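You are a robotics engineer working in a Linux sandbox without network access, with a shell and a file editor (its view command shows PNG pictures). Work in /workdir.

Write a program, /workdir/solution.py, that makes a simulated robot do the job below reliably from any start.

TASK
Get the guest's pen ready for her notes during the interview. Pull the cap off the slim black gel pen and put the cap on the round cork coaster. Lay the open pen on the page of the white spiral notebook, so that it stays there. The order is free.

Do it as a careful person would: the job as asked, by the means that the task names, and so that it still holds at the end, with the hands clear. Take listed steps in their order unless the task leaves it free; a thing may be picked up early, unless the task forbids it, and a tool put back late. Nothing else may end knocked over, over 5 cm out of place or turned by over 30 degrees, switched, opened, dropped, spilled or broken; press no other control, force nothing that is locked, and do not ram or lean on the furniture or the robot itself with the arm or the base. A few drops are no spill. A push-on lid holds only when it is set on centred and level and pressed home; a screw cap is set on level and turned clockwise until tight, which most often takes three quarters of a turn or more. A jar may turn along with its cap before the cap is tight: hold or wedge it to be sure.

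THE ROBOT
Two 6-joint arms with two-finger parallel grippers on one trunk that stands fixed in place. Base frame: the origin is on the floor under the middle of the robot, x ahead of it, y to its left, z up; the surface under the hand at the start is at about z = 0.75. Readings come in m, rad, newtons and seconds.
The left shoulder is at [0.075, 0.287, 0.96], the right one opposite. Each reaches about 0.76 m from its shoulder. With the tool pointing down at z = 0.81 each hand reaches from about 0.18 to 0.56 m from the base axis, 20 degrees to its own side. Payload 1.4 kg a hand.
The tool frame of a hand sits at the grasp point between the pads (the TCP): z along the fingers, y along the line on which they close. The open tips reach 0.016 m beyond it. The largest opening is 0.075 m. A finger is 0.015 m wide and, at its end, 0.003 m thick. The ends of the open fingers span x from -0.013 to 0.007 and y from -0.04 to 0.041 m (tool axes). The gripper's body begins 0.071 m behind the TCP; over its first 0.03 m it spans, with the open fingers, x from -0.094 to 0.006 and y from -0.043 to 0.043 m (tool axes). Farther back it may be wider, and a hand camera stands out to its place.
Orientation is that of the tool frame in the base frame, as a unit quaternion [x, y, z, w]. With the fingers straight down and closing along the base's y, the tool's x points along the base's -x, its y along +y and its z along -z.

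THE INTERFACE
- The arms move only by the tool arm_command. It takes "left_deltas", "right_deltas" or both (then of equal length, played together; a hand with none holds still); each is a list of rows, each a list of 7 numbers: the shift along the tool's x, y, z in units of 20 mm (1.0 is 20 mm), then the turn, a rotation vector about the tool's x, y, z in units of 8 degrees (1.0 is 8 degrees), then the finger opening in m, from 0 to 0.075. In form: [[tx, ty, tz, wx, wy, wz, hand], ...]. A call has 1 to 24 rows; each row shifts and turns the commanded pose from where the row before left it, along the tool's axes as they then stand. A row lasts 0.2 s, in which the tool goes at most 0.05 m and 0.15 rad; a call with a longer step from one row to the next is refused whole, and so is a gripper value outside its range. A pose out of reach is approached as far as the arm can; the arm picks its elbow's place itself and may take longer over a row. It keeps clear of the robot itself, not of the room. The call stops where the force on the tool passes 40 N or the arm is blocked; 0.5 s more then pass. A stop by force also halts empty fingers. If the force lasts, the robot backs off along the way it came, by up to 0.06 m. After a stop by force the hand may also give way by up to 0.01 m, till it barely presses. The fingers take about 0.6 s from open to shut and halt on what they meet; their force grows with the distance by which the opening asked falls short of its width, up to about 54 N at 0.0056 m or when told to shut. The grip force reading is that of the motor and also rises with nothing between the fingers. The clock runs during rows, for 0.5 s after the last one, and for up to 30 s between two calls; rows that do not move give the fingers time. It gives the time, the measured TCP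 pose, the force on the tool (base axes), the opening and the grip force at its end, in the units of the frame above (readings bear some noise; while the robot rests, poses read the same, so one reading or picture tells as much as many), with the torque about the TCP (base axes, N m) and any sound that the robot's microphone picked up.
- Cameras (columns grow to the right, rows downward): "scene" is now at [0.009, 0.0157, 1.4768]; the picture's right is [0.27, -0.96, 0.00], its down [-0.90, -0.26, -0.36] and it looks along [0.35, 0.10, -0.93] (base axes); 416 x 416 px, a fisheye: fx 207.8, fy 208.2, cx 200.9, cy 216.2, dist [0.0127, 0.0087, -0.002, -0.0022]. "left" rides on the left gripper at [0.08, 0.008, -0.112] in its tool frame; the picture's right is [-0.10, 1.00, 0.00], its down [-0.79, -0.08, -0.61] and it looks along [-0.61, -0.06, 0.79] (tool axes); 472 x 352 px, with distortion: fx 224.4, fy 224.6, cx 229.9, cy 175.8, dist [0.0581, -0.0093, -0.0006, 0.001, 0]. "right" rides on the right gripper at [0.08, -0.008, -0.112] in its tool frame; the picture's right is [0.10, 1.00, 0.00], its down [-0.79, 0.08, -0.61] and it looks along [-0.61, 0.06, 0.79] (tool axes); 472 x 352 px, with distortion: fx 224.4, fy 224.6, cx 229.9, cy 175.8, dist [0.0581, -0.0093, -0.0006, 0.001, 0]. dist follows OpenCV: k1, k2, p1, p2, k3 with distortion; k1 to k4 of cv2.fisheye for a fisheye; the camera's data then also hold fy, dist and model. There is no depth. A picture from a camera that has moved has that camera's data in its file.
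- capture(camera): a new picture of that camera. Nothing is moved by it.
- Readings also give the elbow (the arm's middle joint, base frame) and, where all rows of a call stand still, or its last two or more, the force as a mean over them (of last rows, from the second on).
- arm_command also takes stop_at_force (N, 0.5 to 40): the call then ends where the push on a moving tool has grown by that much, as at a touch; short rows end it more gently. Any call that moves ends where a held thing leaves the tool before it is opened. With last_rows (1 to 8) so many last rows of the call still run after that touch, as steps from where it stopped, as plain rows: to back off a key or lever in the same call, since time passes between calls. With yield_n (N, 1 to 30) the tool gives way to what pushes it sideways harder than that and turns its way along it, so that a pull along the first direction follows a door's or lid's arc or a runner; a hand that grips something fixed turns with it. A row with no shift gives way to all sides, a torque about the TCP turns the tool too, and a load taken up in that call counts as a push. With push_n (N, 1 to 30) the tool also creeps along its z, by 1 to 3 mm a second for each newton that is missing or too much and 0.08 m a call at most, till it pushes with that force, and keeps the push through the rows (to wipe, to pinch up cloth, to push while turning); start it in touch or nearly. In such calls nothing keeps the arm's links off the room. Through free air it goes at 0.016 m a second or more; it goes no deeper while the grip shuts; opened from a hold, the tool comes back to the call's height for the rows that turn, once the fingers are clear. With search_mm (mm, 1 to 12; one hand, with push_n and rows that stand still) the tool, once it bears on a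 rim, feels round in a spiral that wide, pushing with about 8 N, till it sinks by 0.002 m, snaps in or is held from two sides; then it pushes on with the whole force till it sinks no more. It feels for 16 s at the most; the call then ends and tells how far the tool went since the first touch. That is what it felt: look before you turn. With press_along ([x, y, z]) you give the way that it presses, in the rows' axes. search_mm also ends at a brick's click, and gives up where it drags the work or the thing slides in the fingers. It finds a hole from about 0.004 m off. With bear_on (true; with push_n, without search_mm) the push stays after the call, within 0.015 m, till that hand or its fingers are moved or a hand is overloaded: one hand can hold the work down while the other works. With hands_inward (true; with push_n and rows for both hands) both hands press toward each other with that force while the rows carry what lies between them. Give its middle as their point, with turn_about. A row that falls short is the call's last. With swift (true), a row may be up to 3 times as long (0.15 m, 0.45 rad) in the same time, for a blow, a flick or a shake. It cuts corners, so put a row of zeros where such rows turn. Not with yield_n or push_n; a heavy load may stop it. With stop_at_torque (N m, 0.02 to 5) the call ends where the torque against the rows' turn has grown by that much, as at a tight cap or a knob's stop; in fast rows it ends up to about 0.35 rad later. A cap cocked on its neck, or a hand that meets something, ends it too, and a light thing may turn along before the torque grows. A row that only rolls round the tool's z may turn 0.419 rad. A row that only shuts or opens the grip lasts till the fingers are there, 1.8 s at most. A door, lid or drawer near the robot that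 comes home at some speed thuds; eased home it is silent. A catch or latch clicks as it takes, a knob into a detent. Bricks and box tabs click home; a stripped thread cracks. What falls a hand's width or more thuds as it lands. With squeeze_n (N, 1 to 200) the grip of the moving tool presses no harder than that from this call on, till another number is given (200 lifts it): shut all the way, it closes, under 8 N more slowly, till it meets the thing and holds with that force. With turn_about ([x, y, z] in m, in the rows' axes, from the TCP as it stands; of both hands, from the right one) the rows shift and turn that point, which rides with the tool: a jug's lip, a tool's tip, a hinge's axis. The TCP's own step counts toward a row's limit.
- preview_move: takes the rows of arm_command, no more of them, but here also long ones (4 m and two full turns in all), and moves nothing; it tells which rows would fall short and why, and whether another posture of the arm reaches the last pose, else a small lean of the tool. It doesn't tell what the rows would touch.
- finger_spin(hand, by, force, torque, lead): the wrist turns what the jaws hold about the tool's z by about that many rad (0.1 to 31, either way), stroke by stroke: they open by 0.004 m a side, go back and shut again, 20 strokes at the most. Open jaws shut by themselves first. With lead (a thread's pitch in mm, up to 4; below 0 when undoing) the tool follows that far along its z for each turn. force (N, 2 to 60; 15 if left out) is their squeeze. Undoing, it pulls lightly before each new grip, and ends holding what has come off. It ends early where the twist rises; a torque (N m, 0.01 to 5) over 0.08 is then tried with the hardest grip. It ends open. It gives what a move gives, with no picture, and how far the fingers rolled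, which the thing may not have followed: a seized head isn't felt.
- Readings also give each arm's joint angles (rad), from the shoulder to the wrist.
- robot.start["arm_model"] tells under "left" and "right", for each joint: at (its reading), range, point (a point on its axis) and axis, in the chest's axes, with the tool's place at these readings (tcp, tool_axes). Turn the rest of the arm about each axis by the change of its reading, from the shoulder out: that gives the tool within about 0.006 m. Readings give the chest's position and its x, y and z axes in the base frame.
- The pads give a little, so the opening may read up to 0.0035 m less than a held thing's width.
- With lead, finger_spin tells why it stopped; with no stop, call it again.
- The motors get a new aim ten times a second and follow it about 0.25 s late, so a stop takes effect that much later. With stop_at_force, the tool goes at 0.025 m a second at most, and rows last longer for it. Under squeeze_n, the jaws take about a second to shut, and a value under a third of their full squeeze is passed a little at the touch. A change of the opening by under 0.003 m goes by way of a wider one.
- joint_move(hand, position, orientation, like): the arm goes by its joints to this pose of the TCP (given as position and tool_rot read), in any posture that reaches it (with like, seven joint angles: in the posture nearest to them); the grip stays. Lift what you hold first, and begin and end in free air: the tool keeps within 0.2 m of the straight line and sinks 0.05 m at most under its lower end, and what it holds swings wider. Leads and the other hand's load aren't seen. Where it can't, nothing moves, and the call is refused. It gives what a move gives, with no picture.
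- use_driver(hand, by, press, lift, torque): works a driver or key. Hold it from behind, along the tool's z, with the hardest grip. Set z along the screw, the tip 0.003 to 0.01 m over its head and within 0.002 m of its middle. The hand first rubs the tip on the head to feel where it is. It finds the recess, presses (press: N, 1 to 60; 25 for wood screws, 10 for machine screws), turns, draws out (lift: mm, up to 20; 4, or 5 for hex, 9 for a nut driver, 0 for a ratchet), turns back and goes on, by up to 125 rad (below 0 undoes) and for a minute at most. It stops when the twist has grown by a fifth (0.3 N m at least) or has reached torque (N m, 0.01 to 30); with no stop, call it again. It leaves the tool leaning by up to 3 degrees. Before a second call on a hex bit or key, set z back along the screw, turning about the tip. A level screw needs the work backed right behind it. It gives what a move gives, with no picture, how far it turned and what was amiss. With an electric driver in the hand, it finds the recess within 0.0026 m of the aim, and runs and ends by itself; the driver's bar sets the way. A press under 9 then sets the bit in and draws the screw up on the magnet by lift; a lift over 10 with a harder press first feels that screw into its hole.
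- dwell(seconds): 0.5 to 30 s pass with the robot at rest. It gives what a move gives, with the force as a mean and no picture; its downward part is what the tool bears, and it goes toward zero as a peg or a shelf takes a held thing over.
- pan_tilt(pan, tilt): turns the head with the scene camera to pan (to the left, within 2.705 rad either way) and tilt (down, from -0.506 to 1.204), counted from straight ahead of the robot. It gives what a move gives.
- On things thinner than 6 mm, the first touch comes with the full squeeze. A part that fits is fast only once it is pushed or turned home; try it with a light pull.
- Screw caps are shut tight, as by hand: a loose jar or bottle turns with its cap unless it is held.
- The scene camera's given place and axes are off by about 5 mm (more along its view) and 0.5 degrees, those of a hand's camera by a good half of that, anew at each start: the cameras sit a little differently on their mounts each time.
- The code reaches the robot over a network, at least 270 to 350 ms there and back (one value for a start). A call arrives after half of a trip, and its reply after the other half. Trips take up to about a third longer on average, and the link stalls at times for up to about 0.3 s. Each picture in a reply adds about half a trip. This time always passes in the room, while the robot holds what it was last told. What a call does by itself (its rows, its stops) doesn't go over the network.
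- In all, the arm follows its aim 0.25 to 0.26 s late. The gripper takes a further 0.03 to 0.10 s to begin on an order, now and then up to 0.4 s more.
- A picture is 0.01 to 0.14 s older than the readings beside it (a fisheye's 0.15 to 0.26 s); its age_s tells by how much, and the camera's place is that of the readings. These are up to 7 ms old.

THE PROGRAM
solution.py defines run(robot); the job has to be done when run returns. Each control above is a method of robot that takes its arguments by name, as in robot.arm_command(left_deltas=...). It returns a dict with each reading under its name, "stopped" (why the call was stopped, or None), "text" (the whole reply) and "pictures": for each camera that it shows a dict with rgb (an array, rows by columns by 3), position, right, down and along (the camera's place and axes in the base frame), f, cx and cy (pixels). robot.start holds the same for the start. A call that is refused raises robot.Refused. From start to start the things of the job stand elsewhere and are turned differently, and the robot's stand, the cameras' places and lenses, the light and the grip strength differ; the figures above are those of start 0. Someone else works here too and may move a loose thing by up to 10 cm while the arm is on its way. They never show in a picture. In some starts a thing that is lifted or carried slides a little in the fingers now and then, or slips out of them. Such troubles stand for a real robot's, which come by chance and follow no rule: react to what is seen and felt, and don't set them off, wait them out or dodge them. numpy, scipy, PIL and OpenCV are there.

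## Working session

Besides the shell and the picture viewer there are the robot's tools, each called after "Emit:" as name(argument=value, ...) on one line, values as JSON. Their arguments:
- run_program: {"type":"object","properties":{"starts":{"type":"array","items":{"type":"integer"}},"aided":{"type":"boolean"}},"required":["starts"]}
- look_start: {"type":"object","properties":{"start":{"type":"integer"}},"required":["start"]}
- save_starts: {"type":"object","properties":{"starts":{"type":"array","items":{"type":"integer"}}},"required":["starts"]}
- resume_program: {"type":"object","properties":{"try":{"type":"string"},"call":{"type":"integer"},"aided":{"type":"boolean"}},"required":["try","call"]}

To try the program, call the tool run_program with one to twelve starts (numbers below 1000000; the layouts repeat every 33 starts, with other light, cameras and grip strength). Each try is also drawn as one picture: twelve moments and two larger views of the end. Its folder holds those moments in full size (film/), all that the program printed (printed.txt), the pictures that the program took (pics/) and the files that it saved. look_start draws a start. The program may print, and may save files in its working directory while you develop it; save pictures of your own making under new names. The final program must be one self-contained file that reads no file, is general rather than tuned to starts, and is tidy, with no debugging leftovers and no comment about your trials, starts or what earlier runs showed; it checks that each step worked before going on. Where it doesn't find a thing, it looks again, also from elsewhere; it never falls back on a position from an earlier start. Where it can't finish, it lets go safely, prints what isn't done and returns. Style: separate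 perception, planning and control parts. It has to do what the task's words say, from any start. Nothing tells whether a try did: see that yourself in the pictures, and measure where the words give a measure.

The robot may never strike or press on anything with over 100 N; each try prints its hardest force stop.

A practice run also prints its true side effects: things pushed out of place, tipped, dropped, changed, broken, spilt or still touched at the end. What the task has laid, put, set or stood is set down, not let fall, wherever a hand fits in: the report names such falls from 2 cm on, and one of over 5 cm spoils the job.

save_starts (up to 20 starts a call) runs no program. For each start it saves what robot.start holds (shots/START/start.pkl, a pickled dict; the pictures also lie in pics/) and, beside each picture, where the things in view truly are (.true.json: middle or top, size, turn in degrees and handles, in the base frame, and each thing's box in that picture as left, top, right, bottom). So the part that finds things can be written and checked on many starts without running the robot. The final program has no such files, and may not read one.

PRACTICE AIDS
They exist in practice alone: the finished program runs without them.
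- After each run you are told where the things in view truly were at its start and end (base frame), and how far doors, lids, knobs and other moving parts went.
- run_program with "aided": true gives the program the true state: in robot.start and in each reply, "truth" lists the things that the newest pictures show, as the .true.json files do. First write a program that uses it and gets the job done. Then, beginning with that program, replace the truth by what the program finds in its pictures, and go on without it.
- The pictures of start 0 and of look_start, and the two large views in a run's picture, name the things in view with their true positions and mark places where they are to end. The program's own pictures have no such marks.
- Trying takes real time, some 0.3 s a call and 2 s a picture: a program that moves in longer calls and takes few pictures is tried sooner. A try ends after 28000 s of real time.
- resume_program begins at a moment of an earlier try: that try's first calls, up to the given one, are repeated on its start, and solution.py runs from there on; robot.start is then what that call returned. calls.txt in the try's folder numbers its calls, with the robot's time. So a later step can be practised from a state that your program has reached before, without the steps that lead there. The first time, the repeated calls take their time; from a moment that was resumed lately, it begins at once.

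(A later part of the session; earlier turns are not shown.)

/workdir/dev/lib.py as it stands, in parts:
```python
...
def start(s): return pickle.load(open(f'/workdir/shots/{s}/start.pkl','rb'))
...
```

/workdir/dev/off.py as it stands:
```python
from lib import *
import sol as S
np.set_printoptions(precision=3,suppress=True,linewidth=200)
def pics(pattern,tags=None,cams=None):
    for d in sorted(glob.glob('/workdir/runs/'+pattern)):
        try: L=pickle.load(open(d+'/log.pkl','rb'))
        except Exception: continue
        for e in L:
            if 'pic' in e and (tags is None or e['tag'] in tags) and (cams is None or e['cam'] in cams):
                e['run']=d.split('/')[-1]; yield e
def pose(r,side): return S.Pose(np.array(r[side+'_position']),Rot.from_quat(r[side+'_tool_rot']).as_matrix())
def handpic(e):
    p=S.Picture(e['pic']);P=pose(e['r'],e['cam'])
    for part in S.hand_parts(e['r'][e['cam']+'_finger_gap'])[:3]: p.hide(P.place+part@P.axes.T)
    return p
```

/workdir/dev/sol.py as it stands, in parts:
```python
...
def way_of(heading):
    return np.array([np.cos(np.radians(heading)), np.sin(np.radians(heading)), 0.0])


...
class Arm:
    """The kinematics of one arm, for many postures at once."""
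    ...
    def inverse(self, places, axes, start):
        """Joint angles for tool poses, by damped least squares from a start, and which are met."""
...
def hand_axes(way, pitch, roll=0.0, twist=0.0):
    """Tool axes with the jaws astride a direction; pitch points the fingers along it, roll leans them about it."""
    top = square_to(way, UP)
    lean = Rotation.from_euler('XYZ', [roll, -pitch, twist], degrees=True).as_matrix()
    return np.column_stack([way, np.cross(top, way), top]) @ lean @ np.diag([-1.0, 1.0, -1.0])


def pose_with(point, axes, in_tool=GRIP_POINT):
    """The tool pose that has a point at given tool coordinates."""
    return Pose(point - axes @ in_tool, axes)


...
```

Emit:
run_program(starts=[1,29], aided=true)

```text
start 1: the program ran to its end; ended at 434 s after 220 calls; force stops 0; side effects: notebook is still touched; picture: runs/008_start1/film.png
truly, at the start (base frame, m): gel pen middle [0.47, -0.089, 0.755], turned -120.0 degrees; coaster middle [0.613, -0.278, 0.753], turned 98.0 degrees; spiral notebook middle [0.601, 0.077, 0.761], turned 45.0 degrees; lid middle [0.24, -0.38, 0.96], turned 19.0 degrees; water bottle middle [0.24, -0.38, 0.856], turned 19.0 degrees; pen cap middle [0.532, -0.126, 0.756], turned -120.0 degrees; tall glass middle [0.31, -0.48, 0.825], turned 0.0 degrees; sponge middle [0.55, -0.44, 0.766]
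truly, at the end (base frame, m): gel pen middle [0.579, 0.079, 0.768], turned -93.0 degrees; coaster middle [0.61, -0.279, 0.753], turned 99.0 degrees; spiral notebook middle [0.601, 0.077, 0.761], turned 45.0 degrees; guest boom forearm middle [0.831, 0.101, 0.947], turned to -0.0 degrees (shut 0.0, open 45.0); pen cap middle [0.606, -0.285, 0.761], turned -102.0 degrees; guest microphone lead middle [0.871, 0.187, 0.892]; guest shock mount middle [0.802, 0.272, 0.954], turned to -0.0 degrees (shut 0.0, open 20.0); guest microphone clamp middle [0.802, 0.262, 0.984], slid to -0.0 (shut -0.002, open 0.003); guest microphone middle [0.786, 0.294, 0.982], turned -28.0 degrees; guest pop screen middle [0.716, 0.331, 1.06], turned to -0.0 degrees (shut 0.0, open 150.0)
truly, parts that move: dial turns from 0 (shut) to 355 (open) degrees: 0 at the start, 0 to 0 on the way, 0 at the end; guest boom forearm turns from 0 (shut) to 45 (open) degrees: -0 at the start, -0 to -0 on the way, -0 at the end; guest boom arm turns from 0 (shut) to 45 (open) degrees: -0 at the start, -0 to -0 on the way, -0 at the end; guest pop screen turns from 0 (shut) to 150 (open) degrees: -0 at the start, -0 to -0 on the way, -0 at the end; guest shock mount turns from 0 (shut) to 20 (open) degrees: -0 at the start, -0 to -0 on the way, -0 at the end; guest microphone clamp slides from -2 (shut) to 3 (open) mm: -0 at the start, -0 to -0 on the way, -0 at the end; guest boom swivel turns from 0 (shut) to 40 (open) degrees: -0 at the start, -0 to -0 on the way, -0 at the end
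Trying again: the fingers came down beside the grip.
Trying again: the fingers came down beside the grip.
Trying again: the fingers came down beside the grip.
Trying again: the fingers came down beside the grip.
Trying again: the fingers came down beside the grip.
Trying again: the fingers came down beside the grip.
Trying again: the fingers came down beside the grip.
Not done: too many tries failed.
calls 220 t 434 cpu 28

start 29: the program ran to its end; ended at 498 s after 211 calls; force stops 1, the hardest at 40 N; side effects: notebook was pushed out of place; picture: runs/008_start29/film.png
truly, at the start (base frame, m): gel pen middle [0.57, -0.089, 0.755], turned -120.0 degrees; coaster middle [0.685, -0.212, 0.753], turned -81.0 degrees; spiral notebook middle [0.701, 0.077, 0.761], turned 45.0 degrees; water bottle middle [0.34, -0.38, 0.856], turned 20.0 degrees; pen cap middle [0.632, -0.126, 0.756], turned -120.0 degrees; sponge middle [0.65, -0.44, 0.766]
truly, at the end (base frame, m): gel pen middle [0.723, 0.151, 0.768], turned 79.0 degrees; coaster middle [0.687, -0.212, 0.753], turned -81.0 degrees; spiral notebook middle [0.753, 0.137, 0.761], turned 42.0 degrees; lid middle [0.34, -0.38, 0.96], turned 20.0 degrees; water bottle middle [0.34, -0.38, 0.856], turned 20.0 degrees; tall glass middle [0.41, -0.48, 0.825], turned 0.0 degrees; mug middle [0.42, -0.64, 0.797], turned -160.0 degrees; dial middle [0.57, -0.57, 0.798], turned to 0.0 degrees (shut 0.0, open 355.0); kitchen timer middle [0.57, -0.57, 0.767], turned 10.0 degrees
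truly, parts that move: dial turns from 0 (shut) to 355 (open) degrees: 0 at the start, 0 to 0 on the way, 0 at the end; guest boom forearm turns from 0 (shut) to 45 (open) degrees: -0 at the start, -0 to -0 on the way, -0 at the end; guest boom arm turns from 0 (shut) to 45 (open) degrees: -0 at the start, -0 to -0 on the way, -0 at the end; guest shock mount turns from 0 (shut) to 20 (open) degrees: -0 at the start, -0 to -0 on the way, -0 at the end; guest pop screen turns from 0 (shut) to 150 (open) degrees: -0 at the start, -0 to -0 on the way, -0 at the end; guest boom swivel turns from 0 (shut) to 40 (open) degrees: -0 at the start, -0 to -0 on the way, -0 at the end
Trying again: the right hand lost its hold.
Trying again: the right hand lost its hold.
Trying again: it no longer lies where it was seen.
Trying again: the left hand does not see the held pen.
Trying again: the left hand does not see the held pen.
Trying again: the left arm was stopped: stopped in row 6 (left hand): the force on the tool passed its limit at 40 N (the readings are from after the stop); the commanded pose is now the measured one.
Trying again: it no longer lies where it was seen.
Done: the cap is on the coaster and the open pen lies on the page.
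calls 211 t 497 cpu 59
```

```bash
cd /workdir/dev; python3 show.py 008_start1 0:125
```

```text
40
```

View /workdir/m.png

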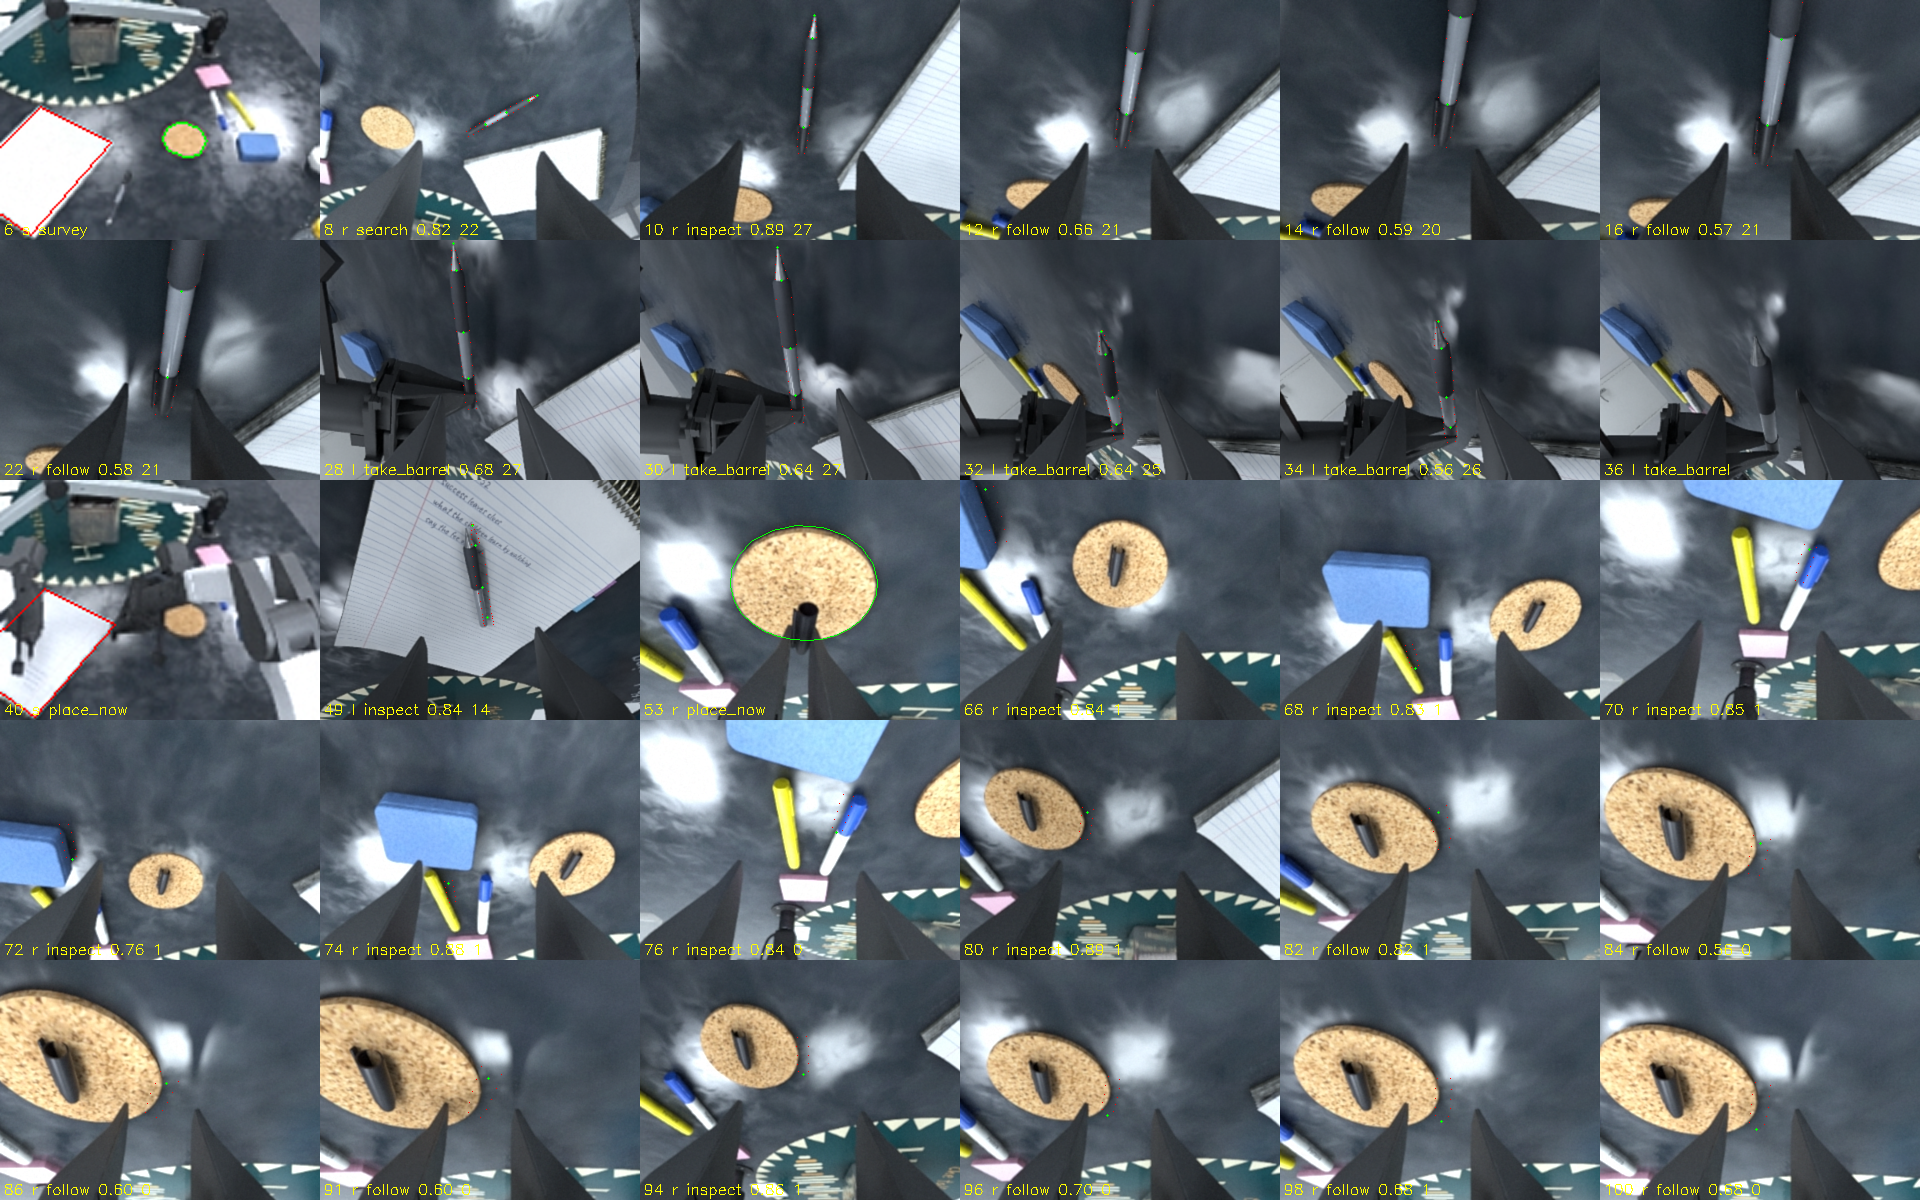

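```bash
cd /workdir/dev; python3 show.py 008_start29 14:135; cat > tr.py <<'E'
import sys
from lib import *
L=pickle.load(open(glob.glob('/workdir/runs/'+sys.argv[1])[0]+'/log.pkl','rb'));a,b=map(int,sys.argv[2].split(':'))
mm=lambda v:'('+','.join('%.0f'%(1000*x) for x in v)+')'
for e in L:
    if 'pic' in e or not a<=e['n']<=b: continue
    r=e['r'];T=e['T'];k='left' if 'left_deltas' in e['kw'] else 'right';p=np.array(r[k+'_position'])
    print(e['n'],k[0],'/'.join(e['tag'].split('/')[-2:]),mm(p[:2]),'%.1f'%(1000*p[2]),'e'+mm(p-e['target'][1]) if 'target' in e else '','g%.1f'%(1000*r[k+'_finger_gap']),'F%.0f'%r[k+'_wrist_force'][2],'el%.2f'%r[k+'_joint angles'][3],*[n[-3:]+mm(T[n]['centre']) for n in (sys.argv[3].split(',') if len(sys.argv)>3 else ['gel pen','pen cap']) if n in T],(r['stopped'] or '')[:70],*[l for l in r['text'].split('\n') if 'heard' in l])
E
```

```text
43
```

View /workdir/m.png

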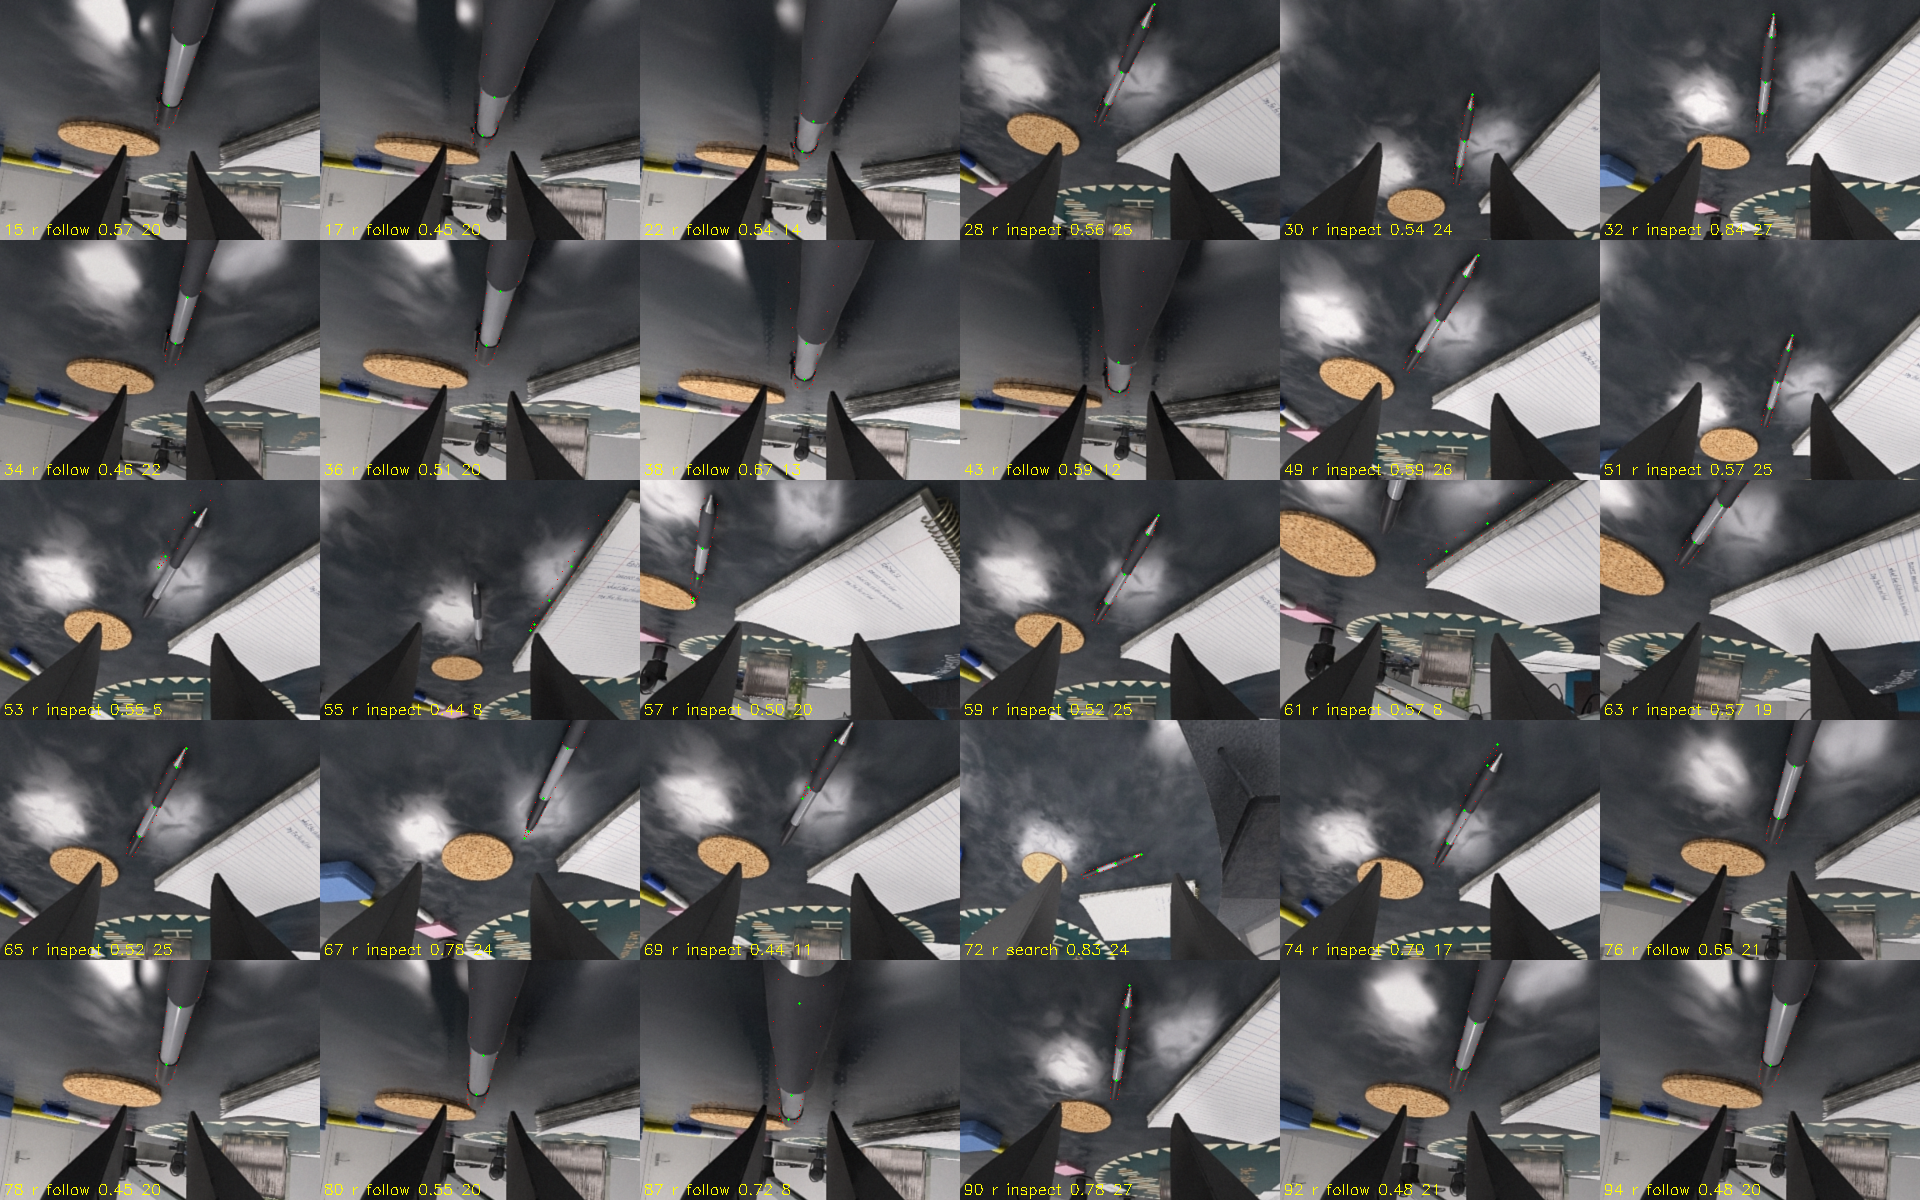

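```bash
cd /workdir/dev; python3 tr.py 008_start29 12:25 "pen cap"; python3 tr.py 008_start29 100:175 "gel pen,spiral notebook" | cut -c1-170 | awk 'NR<45'; python3 - <<'E'
from off import *
st=start(29);A=S.Arm(st,'right')
for cap in ([.632,-.126,.756],):
  for h in (0,.03,.05):
    print('height',h)
    for skew,roll in((0,0),(0,10),(0,20),(15,0),(15,10),(25,0),(25,10)):
        P=[S.pose_with(np.array(cap)+[0,0,h],S.hand_axes(S.way_of(-30+skew),p,roll)) for p in range(15,46,5)]
        q,m=A.inverse(*map(np.array,zip(*P)),A.rest);print(skew,roll,np.round(q[:,2]*m,2))
E
```

```text
12 r pick/move (604,-121) 804.7 e(-2,-0,-1) g42.1 F2 el0.87 cap(632,-126,756) 
14 r pick/move (636,-130) 783.4 e(1,-0,2) g42.1 F1 el0.70 cap(632,-126,756) 
16 r pick/move (639,-130) 766.5 e(0,-0,2) g42.1 F2 el0.77 cap(632,-126,756) 
18 r pick/touch_down (638,-130) 762.2  g42.1 F2 el0.77 cap(632,-126,756) 
19 r pick/touch_down (638,-130) 759.4  g42.1 F-0 el0.77 cap(632,-126,756) 
20 r pick/touch_down (638,-130) 758.9  g42.1 F4 el0.77 cap(632,-126,756) 
21 r pick/touch_down (638,-130) 758.8  g41.8 F4 el0.77 cap(632,-126,756) 
23 r grip/open_to (640,-127) 758.3  g13.0 F3 el0.76 cap(633,-123,758) 
24 r pick/move (640,-128) 798.9  g0.0 F0 el0.72 cap(636,-119,755) stopped in row 10 (right hand): the held thing left the tool; the comm
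25 r back_off/open_to (640,-128) 799.1  g29.9 F1 el0.72 cap(636,-119,755) 
100 r grip/open_to (640,-129) 764.8  g9.7 F0 el0.81 pen(572,-85,757) ook(701,77,761) 
101 r pick/move (640,-128) 796.1 e(0,0,-4) g9.7 F-2 el0.73 pen(572,-85,788) ook(701,77,761) 
102 r uncap/move (599,-53) 801.9 e(-1,-1,3) g9.7 F2 el1.42 pen(521,-49,792) ook(701,77,761) 
103 l go_high/move (350,125) 1029.9 e(-3,-2,-0) g50.0 F-3 el1.23 pen(520,-49,792) ook(701,77,761) 
104 l travel/move (539,16) 862.9 e(2,-2,2) g50.0 F1 el1.02 pen(520,-49,792) ook(701,77,761) 
106 l travel/move (515,-2) 852.4 e(-3,1,-4) g50.0 F-2 el1.37 pen(520,-49,791) ook(701,77,761) 
108 l go_high/move (391,78) 1031.8 e(-2,-0,2) g50.0 F-2 el0.99 pen(520,-49,791) ook(701,77,761) 
109 l go_high/move (290,494) 1030.6 e(-0,1,1) g50.0 F-3 el1.39 pen(520,-49,791) ook(701,77,761) 
110 r uncap/move (598,-51) 799.7 e(-1,1,0) g9.7 F3 el1.42 pen(520,-48,791) ook(701,77,761) 
111 l go_high/move (351,127) 1028.7 e(-2,-0,-1) g50.0 F-3 el1.24 pen(520,-48,791) ook(701,77,761) 
112 l travel/move (538,19) 860.6 e(0,0,2) g50.0 F1 el1.03 pen(521,-48,791) ook(701,77,761) 
114 l travel/move (516,-1) 849.8 e(-2,2,-6) g50.0 F-0 el1.35 pen(521,-48,791) ook(701,77,761) 
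116 l go_high/move (392,80) 1030.6 e(-2,-0,1) g50.0 F-1 el0.99 pen(521,-48,791) ook(701,77,761) 
117 l go_high/move (290,495) 1031.0 e(0,2,1) g50.0 F-1 el1.38 pen(521,-48,791) ook(701,77,761) 
118 r uncap/move (600,-52) 799.8 e(0,-0,0) g9.4 F1 el1.41 pen(521,-48,790) ook(701,77,761) 
119 l go_high/move (351,126) 1029.5 e(-2,-1,-0) g50.0 F-0 el1.22 pen(521,-48,790) ook(701,77,761) 
120 l travel/move (541,18) 862.8 e(3,0,4) g50.0 F1 el1.00 pen(521,-49,790) ook(701,77,761) 
122 l travel/move (518,-2) 849.3 e(-2,2,-6) g50.0 F-1 el1.33 pen(521,-49,790) ook(701,77,761) 
124 l take_barrel/move (472,-32) 821.8 e(-2,2,-8) g50.0 F-1 el2.09 pen(522,-49,790) ook(701,77,761) 
126 l take_barrel/move (487,-42) 821.5 e(0,0,0) g50.0 F2 el2.01 pen(522,-49,790) ook(701,77,761) 
128 l take_barrel/move (494,-56) 813.9 e(1,0,-0) g50.0 F2 el1.92 pen(522,-49,790) ook(701,77,761) 
130 l grip/open_to (494,-56) 813.6  g9.7 F2 el1.92 pen(522,-50,791) ook(701,77,761) 
131 r uncap/move (650,-51) 802.7 e(-1,2,3) g9.4 F2 el0.99 pen(524,-47,790) ook(701,77,761)  heard: pop
132 l lay/move (674,93) 808.7 e(-0,0,5) g9.7 F1 el0.72 pen(689,99,791) ook(701,77,761) 
134 l lay/move (584,-54) 804.3 e(21,37,4) g9.7 F1 el0.67 pen(605,-38,787) ook(701,76,761) 
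136 l lay/move (693,112) 805.7 e(14,26,2) g9.7 F1 el0.59 pen(704,112,786) ook(749,132,761) 
138 l lay/move (581,-48) 788.1 e(18,43,-12) g9.7 F-2 el0.95 pen(603,-37,767) ook(749,132,761) 
140 l lay/move (735,166) 851.3 e(34,9,47) g9.7 F4 el0.38 pen(712,170,774) ook(752,137,761) 
142 l lay/move (733,163) 830.7 e(32,6,42) g9.7 F-2 el0.51 pen(740,165,809) ook(752,137,761) 
143 l lay/touch_down (732,163) 829.3  g9.7 F-0 el0.52 pen(741,165,809) ook(752,137,761) 
144 l lay/touch_down (737,162) 841.9  g9.7 F0 el0.51 pen(744,164,820) ook(752,137,761) 
145 l lay/move (740,165) 840.1  g9.7 F-2 el0.48 pen(744,164,817) ook(752,137,761) stopped in row 6 (left hand): the force on the tool passed its limit a
146 l lay/move (701,152) 816.5 e(1,-5,12) g9.7 F-0 el0.68 pen(715,154,796) ook(752,137,761) 
148 l lay/move (703,153) 800.8 e(3,-4,12) g9.7 F2 el0.72 pen(717,153,782) ook(752,137,761) 
149 l lay/touch_down (704,153) 799.2  g9.7 F1 el0.72 pen(717,153,781) ook(752,137,761) 
150 l lay/touch_down (702,153) 794.3  g9.7 F2 el0.72 pen(716,153,776) ook(752,137,761) 
151 l lay/touch_down (703,153) 792.9  g9.7 F2 el0.72 pen(717,153,774) ook(752,137,761) 
152 l lay/touch_down (704,153) 792.7  g9.7 F2 el0.72 pen(718,153,774) ook(752,137,761) 
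153 l lay/touch_down (705,152) 792.6  g9.7 F3 el0.73 pen(719,153,774) ook(752,137,761) 
154 l lay/touch_down (706,152) 792.5  g9.7 F2 el0.72 pen(720,152,775) ook(752,137,761) 
155 l lay/touch_down (707,152) 792.2  g9.7 F4 el0.72 pen(721,152,775) ook(753,137,761) 
156 l lay/move (708,149) 799.5 e(1,-3,6) g9.7 F-2 el0.71 pen(722,152,779) ook(753,137,761) 
157 l release/open_to (711,149) 802.4  g14.8 F-2 el0.71 pen(723,151,768) ook(753,137,761) 
158 l release/open_to (709,149) 802.1  g29.5 F-3 el0.71 pen(723,151,768) ook(753,137,761) 
height 0
0 0 [0.   0.   0.   0.   0.61 0.83 0.98]
0 10 [0.   0.   0.69 0.89 1.04 1.15 1.25]
0 20 [0.7  0.91 1.07 1.19 1.29 1.37 1.44]
15 0 [0.   0.   0.   0.64 0.9  1.08 1.22]
15 10 [0.   0.   0.73 0.96 1.13 1.26 1.38]
25 0 [0.   0.   0.   0.76 1.   1.17 1.32]
25 10 [0.   0.   0.7  0.96 1.15 1.29 1.42]
height 0.03
0 0 [0.   0.   0.   0.   0.55 0.79 0.96]
0 10 [0.   0.   0.64 0.86 1.01 1.13 1.23]
0 20 [0.65 0.88 1.04 1.17 1.28 1.36 1.44]
15 0 [0.   0.   0.   0.58 0.87 1.06 1.21]
15 10 [0.   0.   0.67 0.93 1.11 1.25 1.37]
25 0 [0.   0.   0.   0.71 0.97 1.16 1.3 ]
25 10 [0.   0.   0.64 0.93 1.13 1.28 1.41]
height 0.05
0 0 [0.   0.   0.   0.   0.46 0.76 0.93]
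0 10 [0.   0.   0.57 0.82 0.98 1.11 1.22]
0 20 [0.59 0.85 1.01 1.15 1.26 1.35 1.43]
15 0 [0.   0.   0.   0.5  0.83 1.03 1.19]
15 10 [0.   0.   0.62 0.89 1.08 1.23 1.35]
25 0 [0.   0.   0.   0.66 0.94 1.13 1.29]
25 10 [0.   0.   0.58 0.9  1.1  1.26 1.4 ]
```

```bash
cd /workdir/dev; python3 show.py 008_start29 99:137
```

```text
13
```

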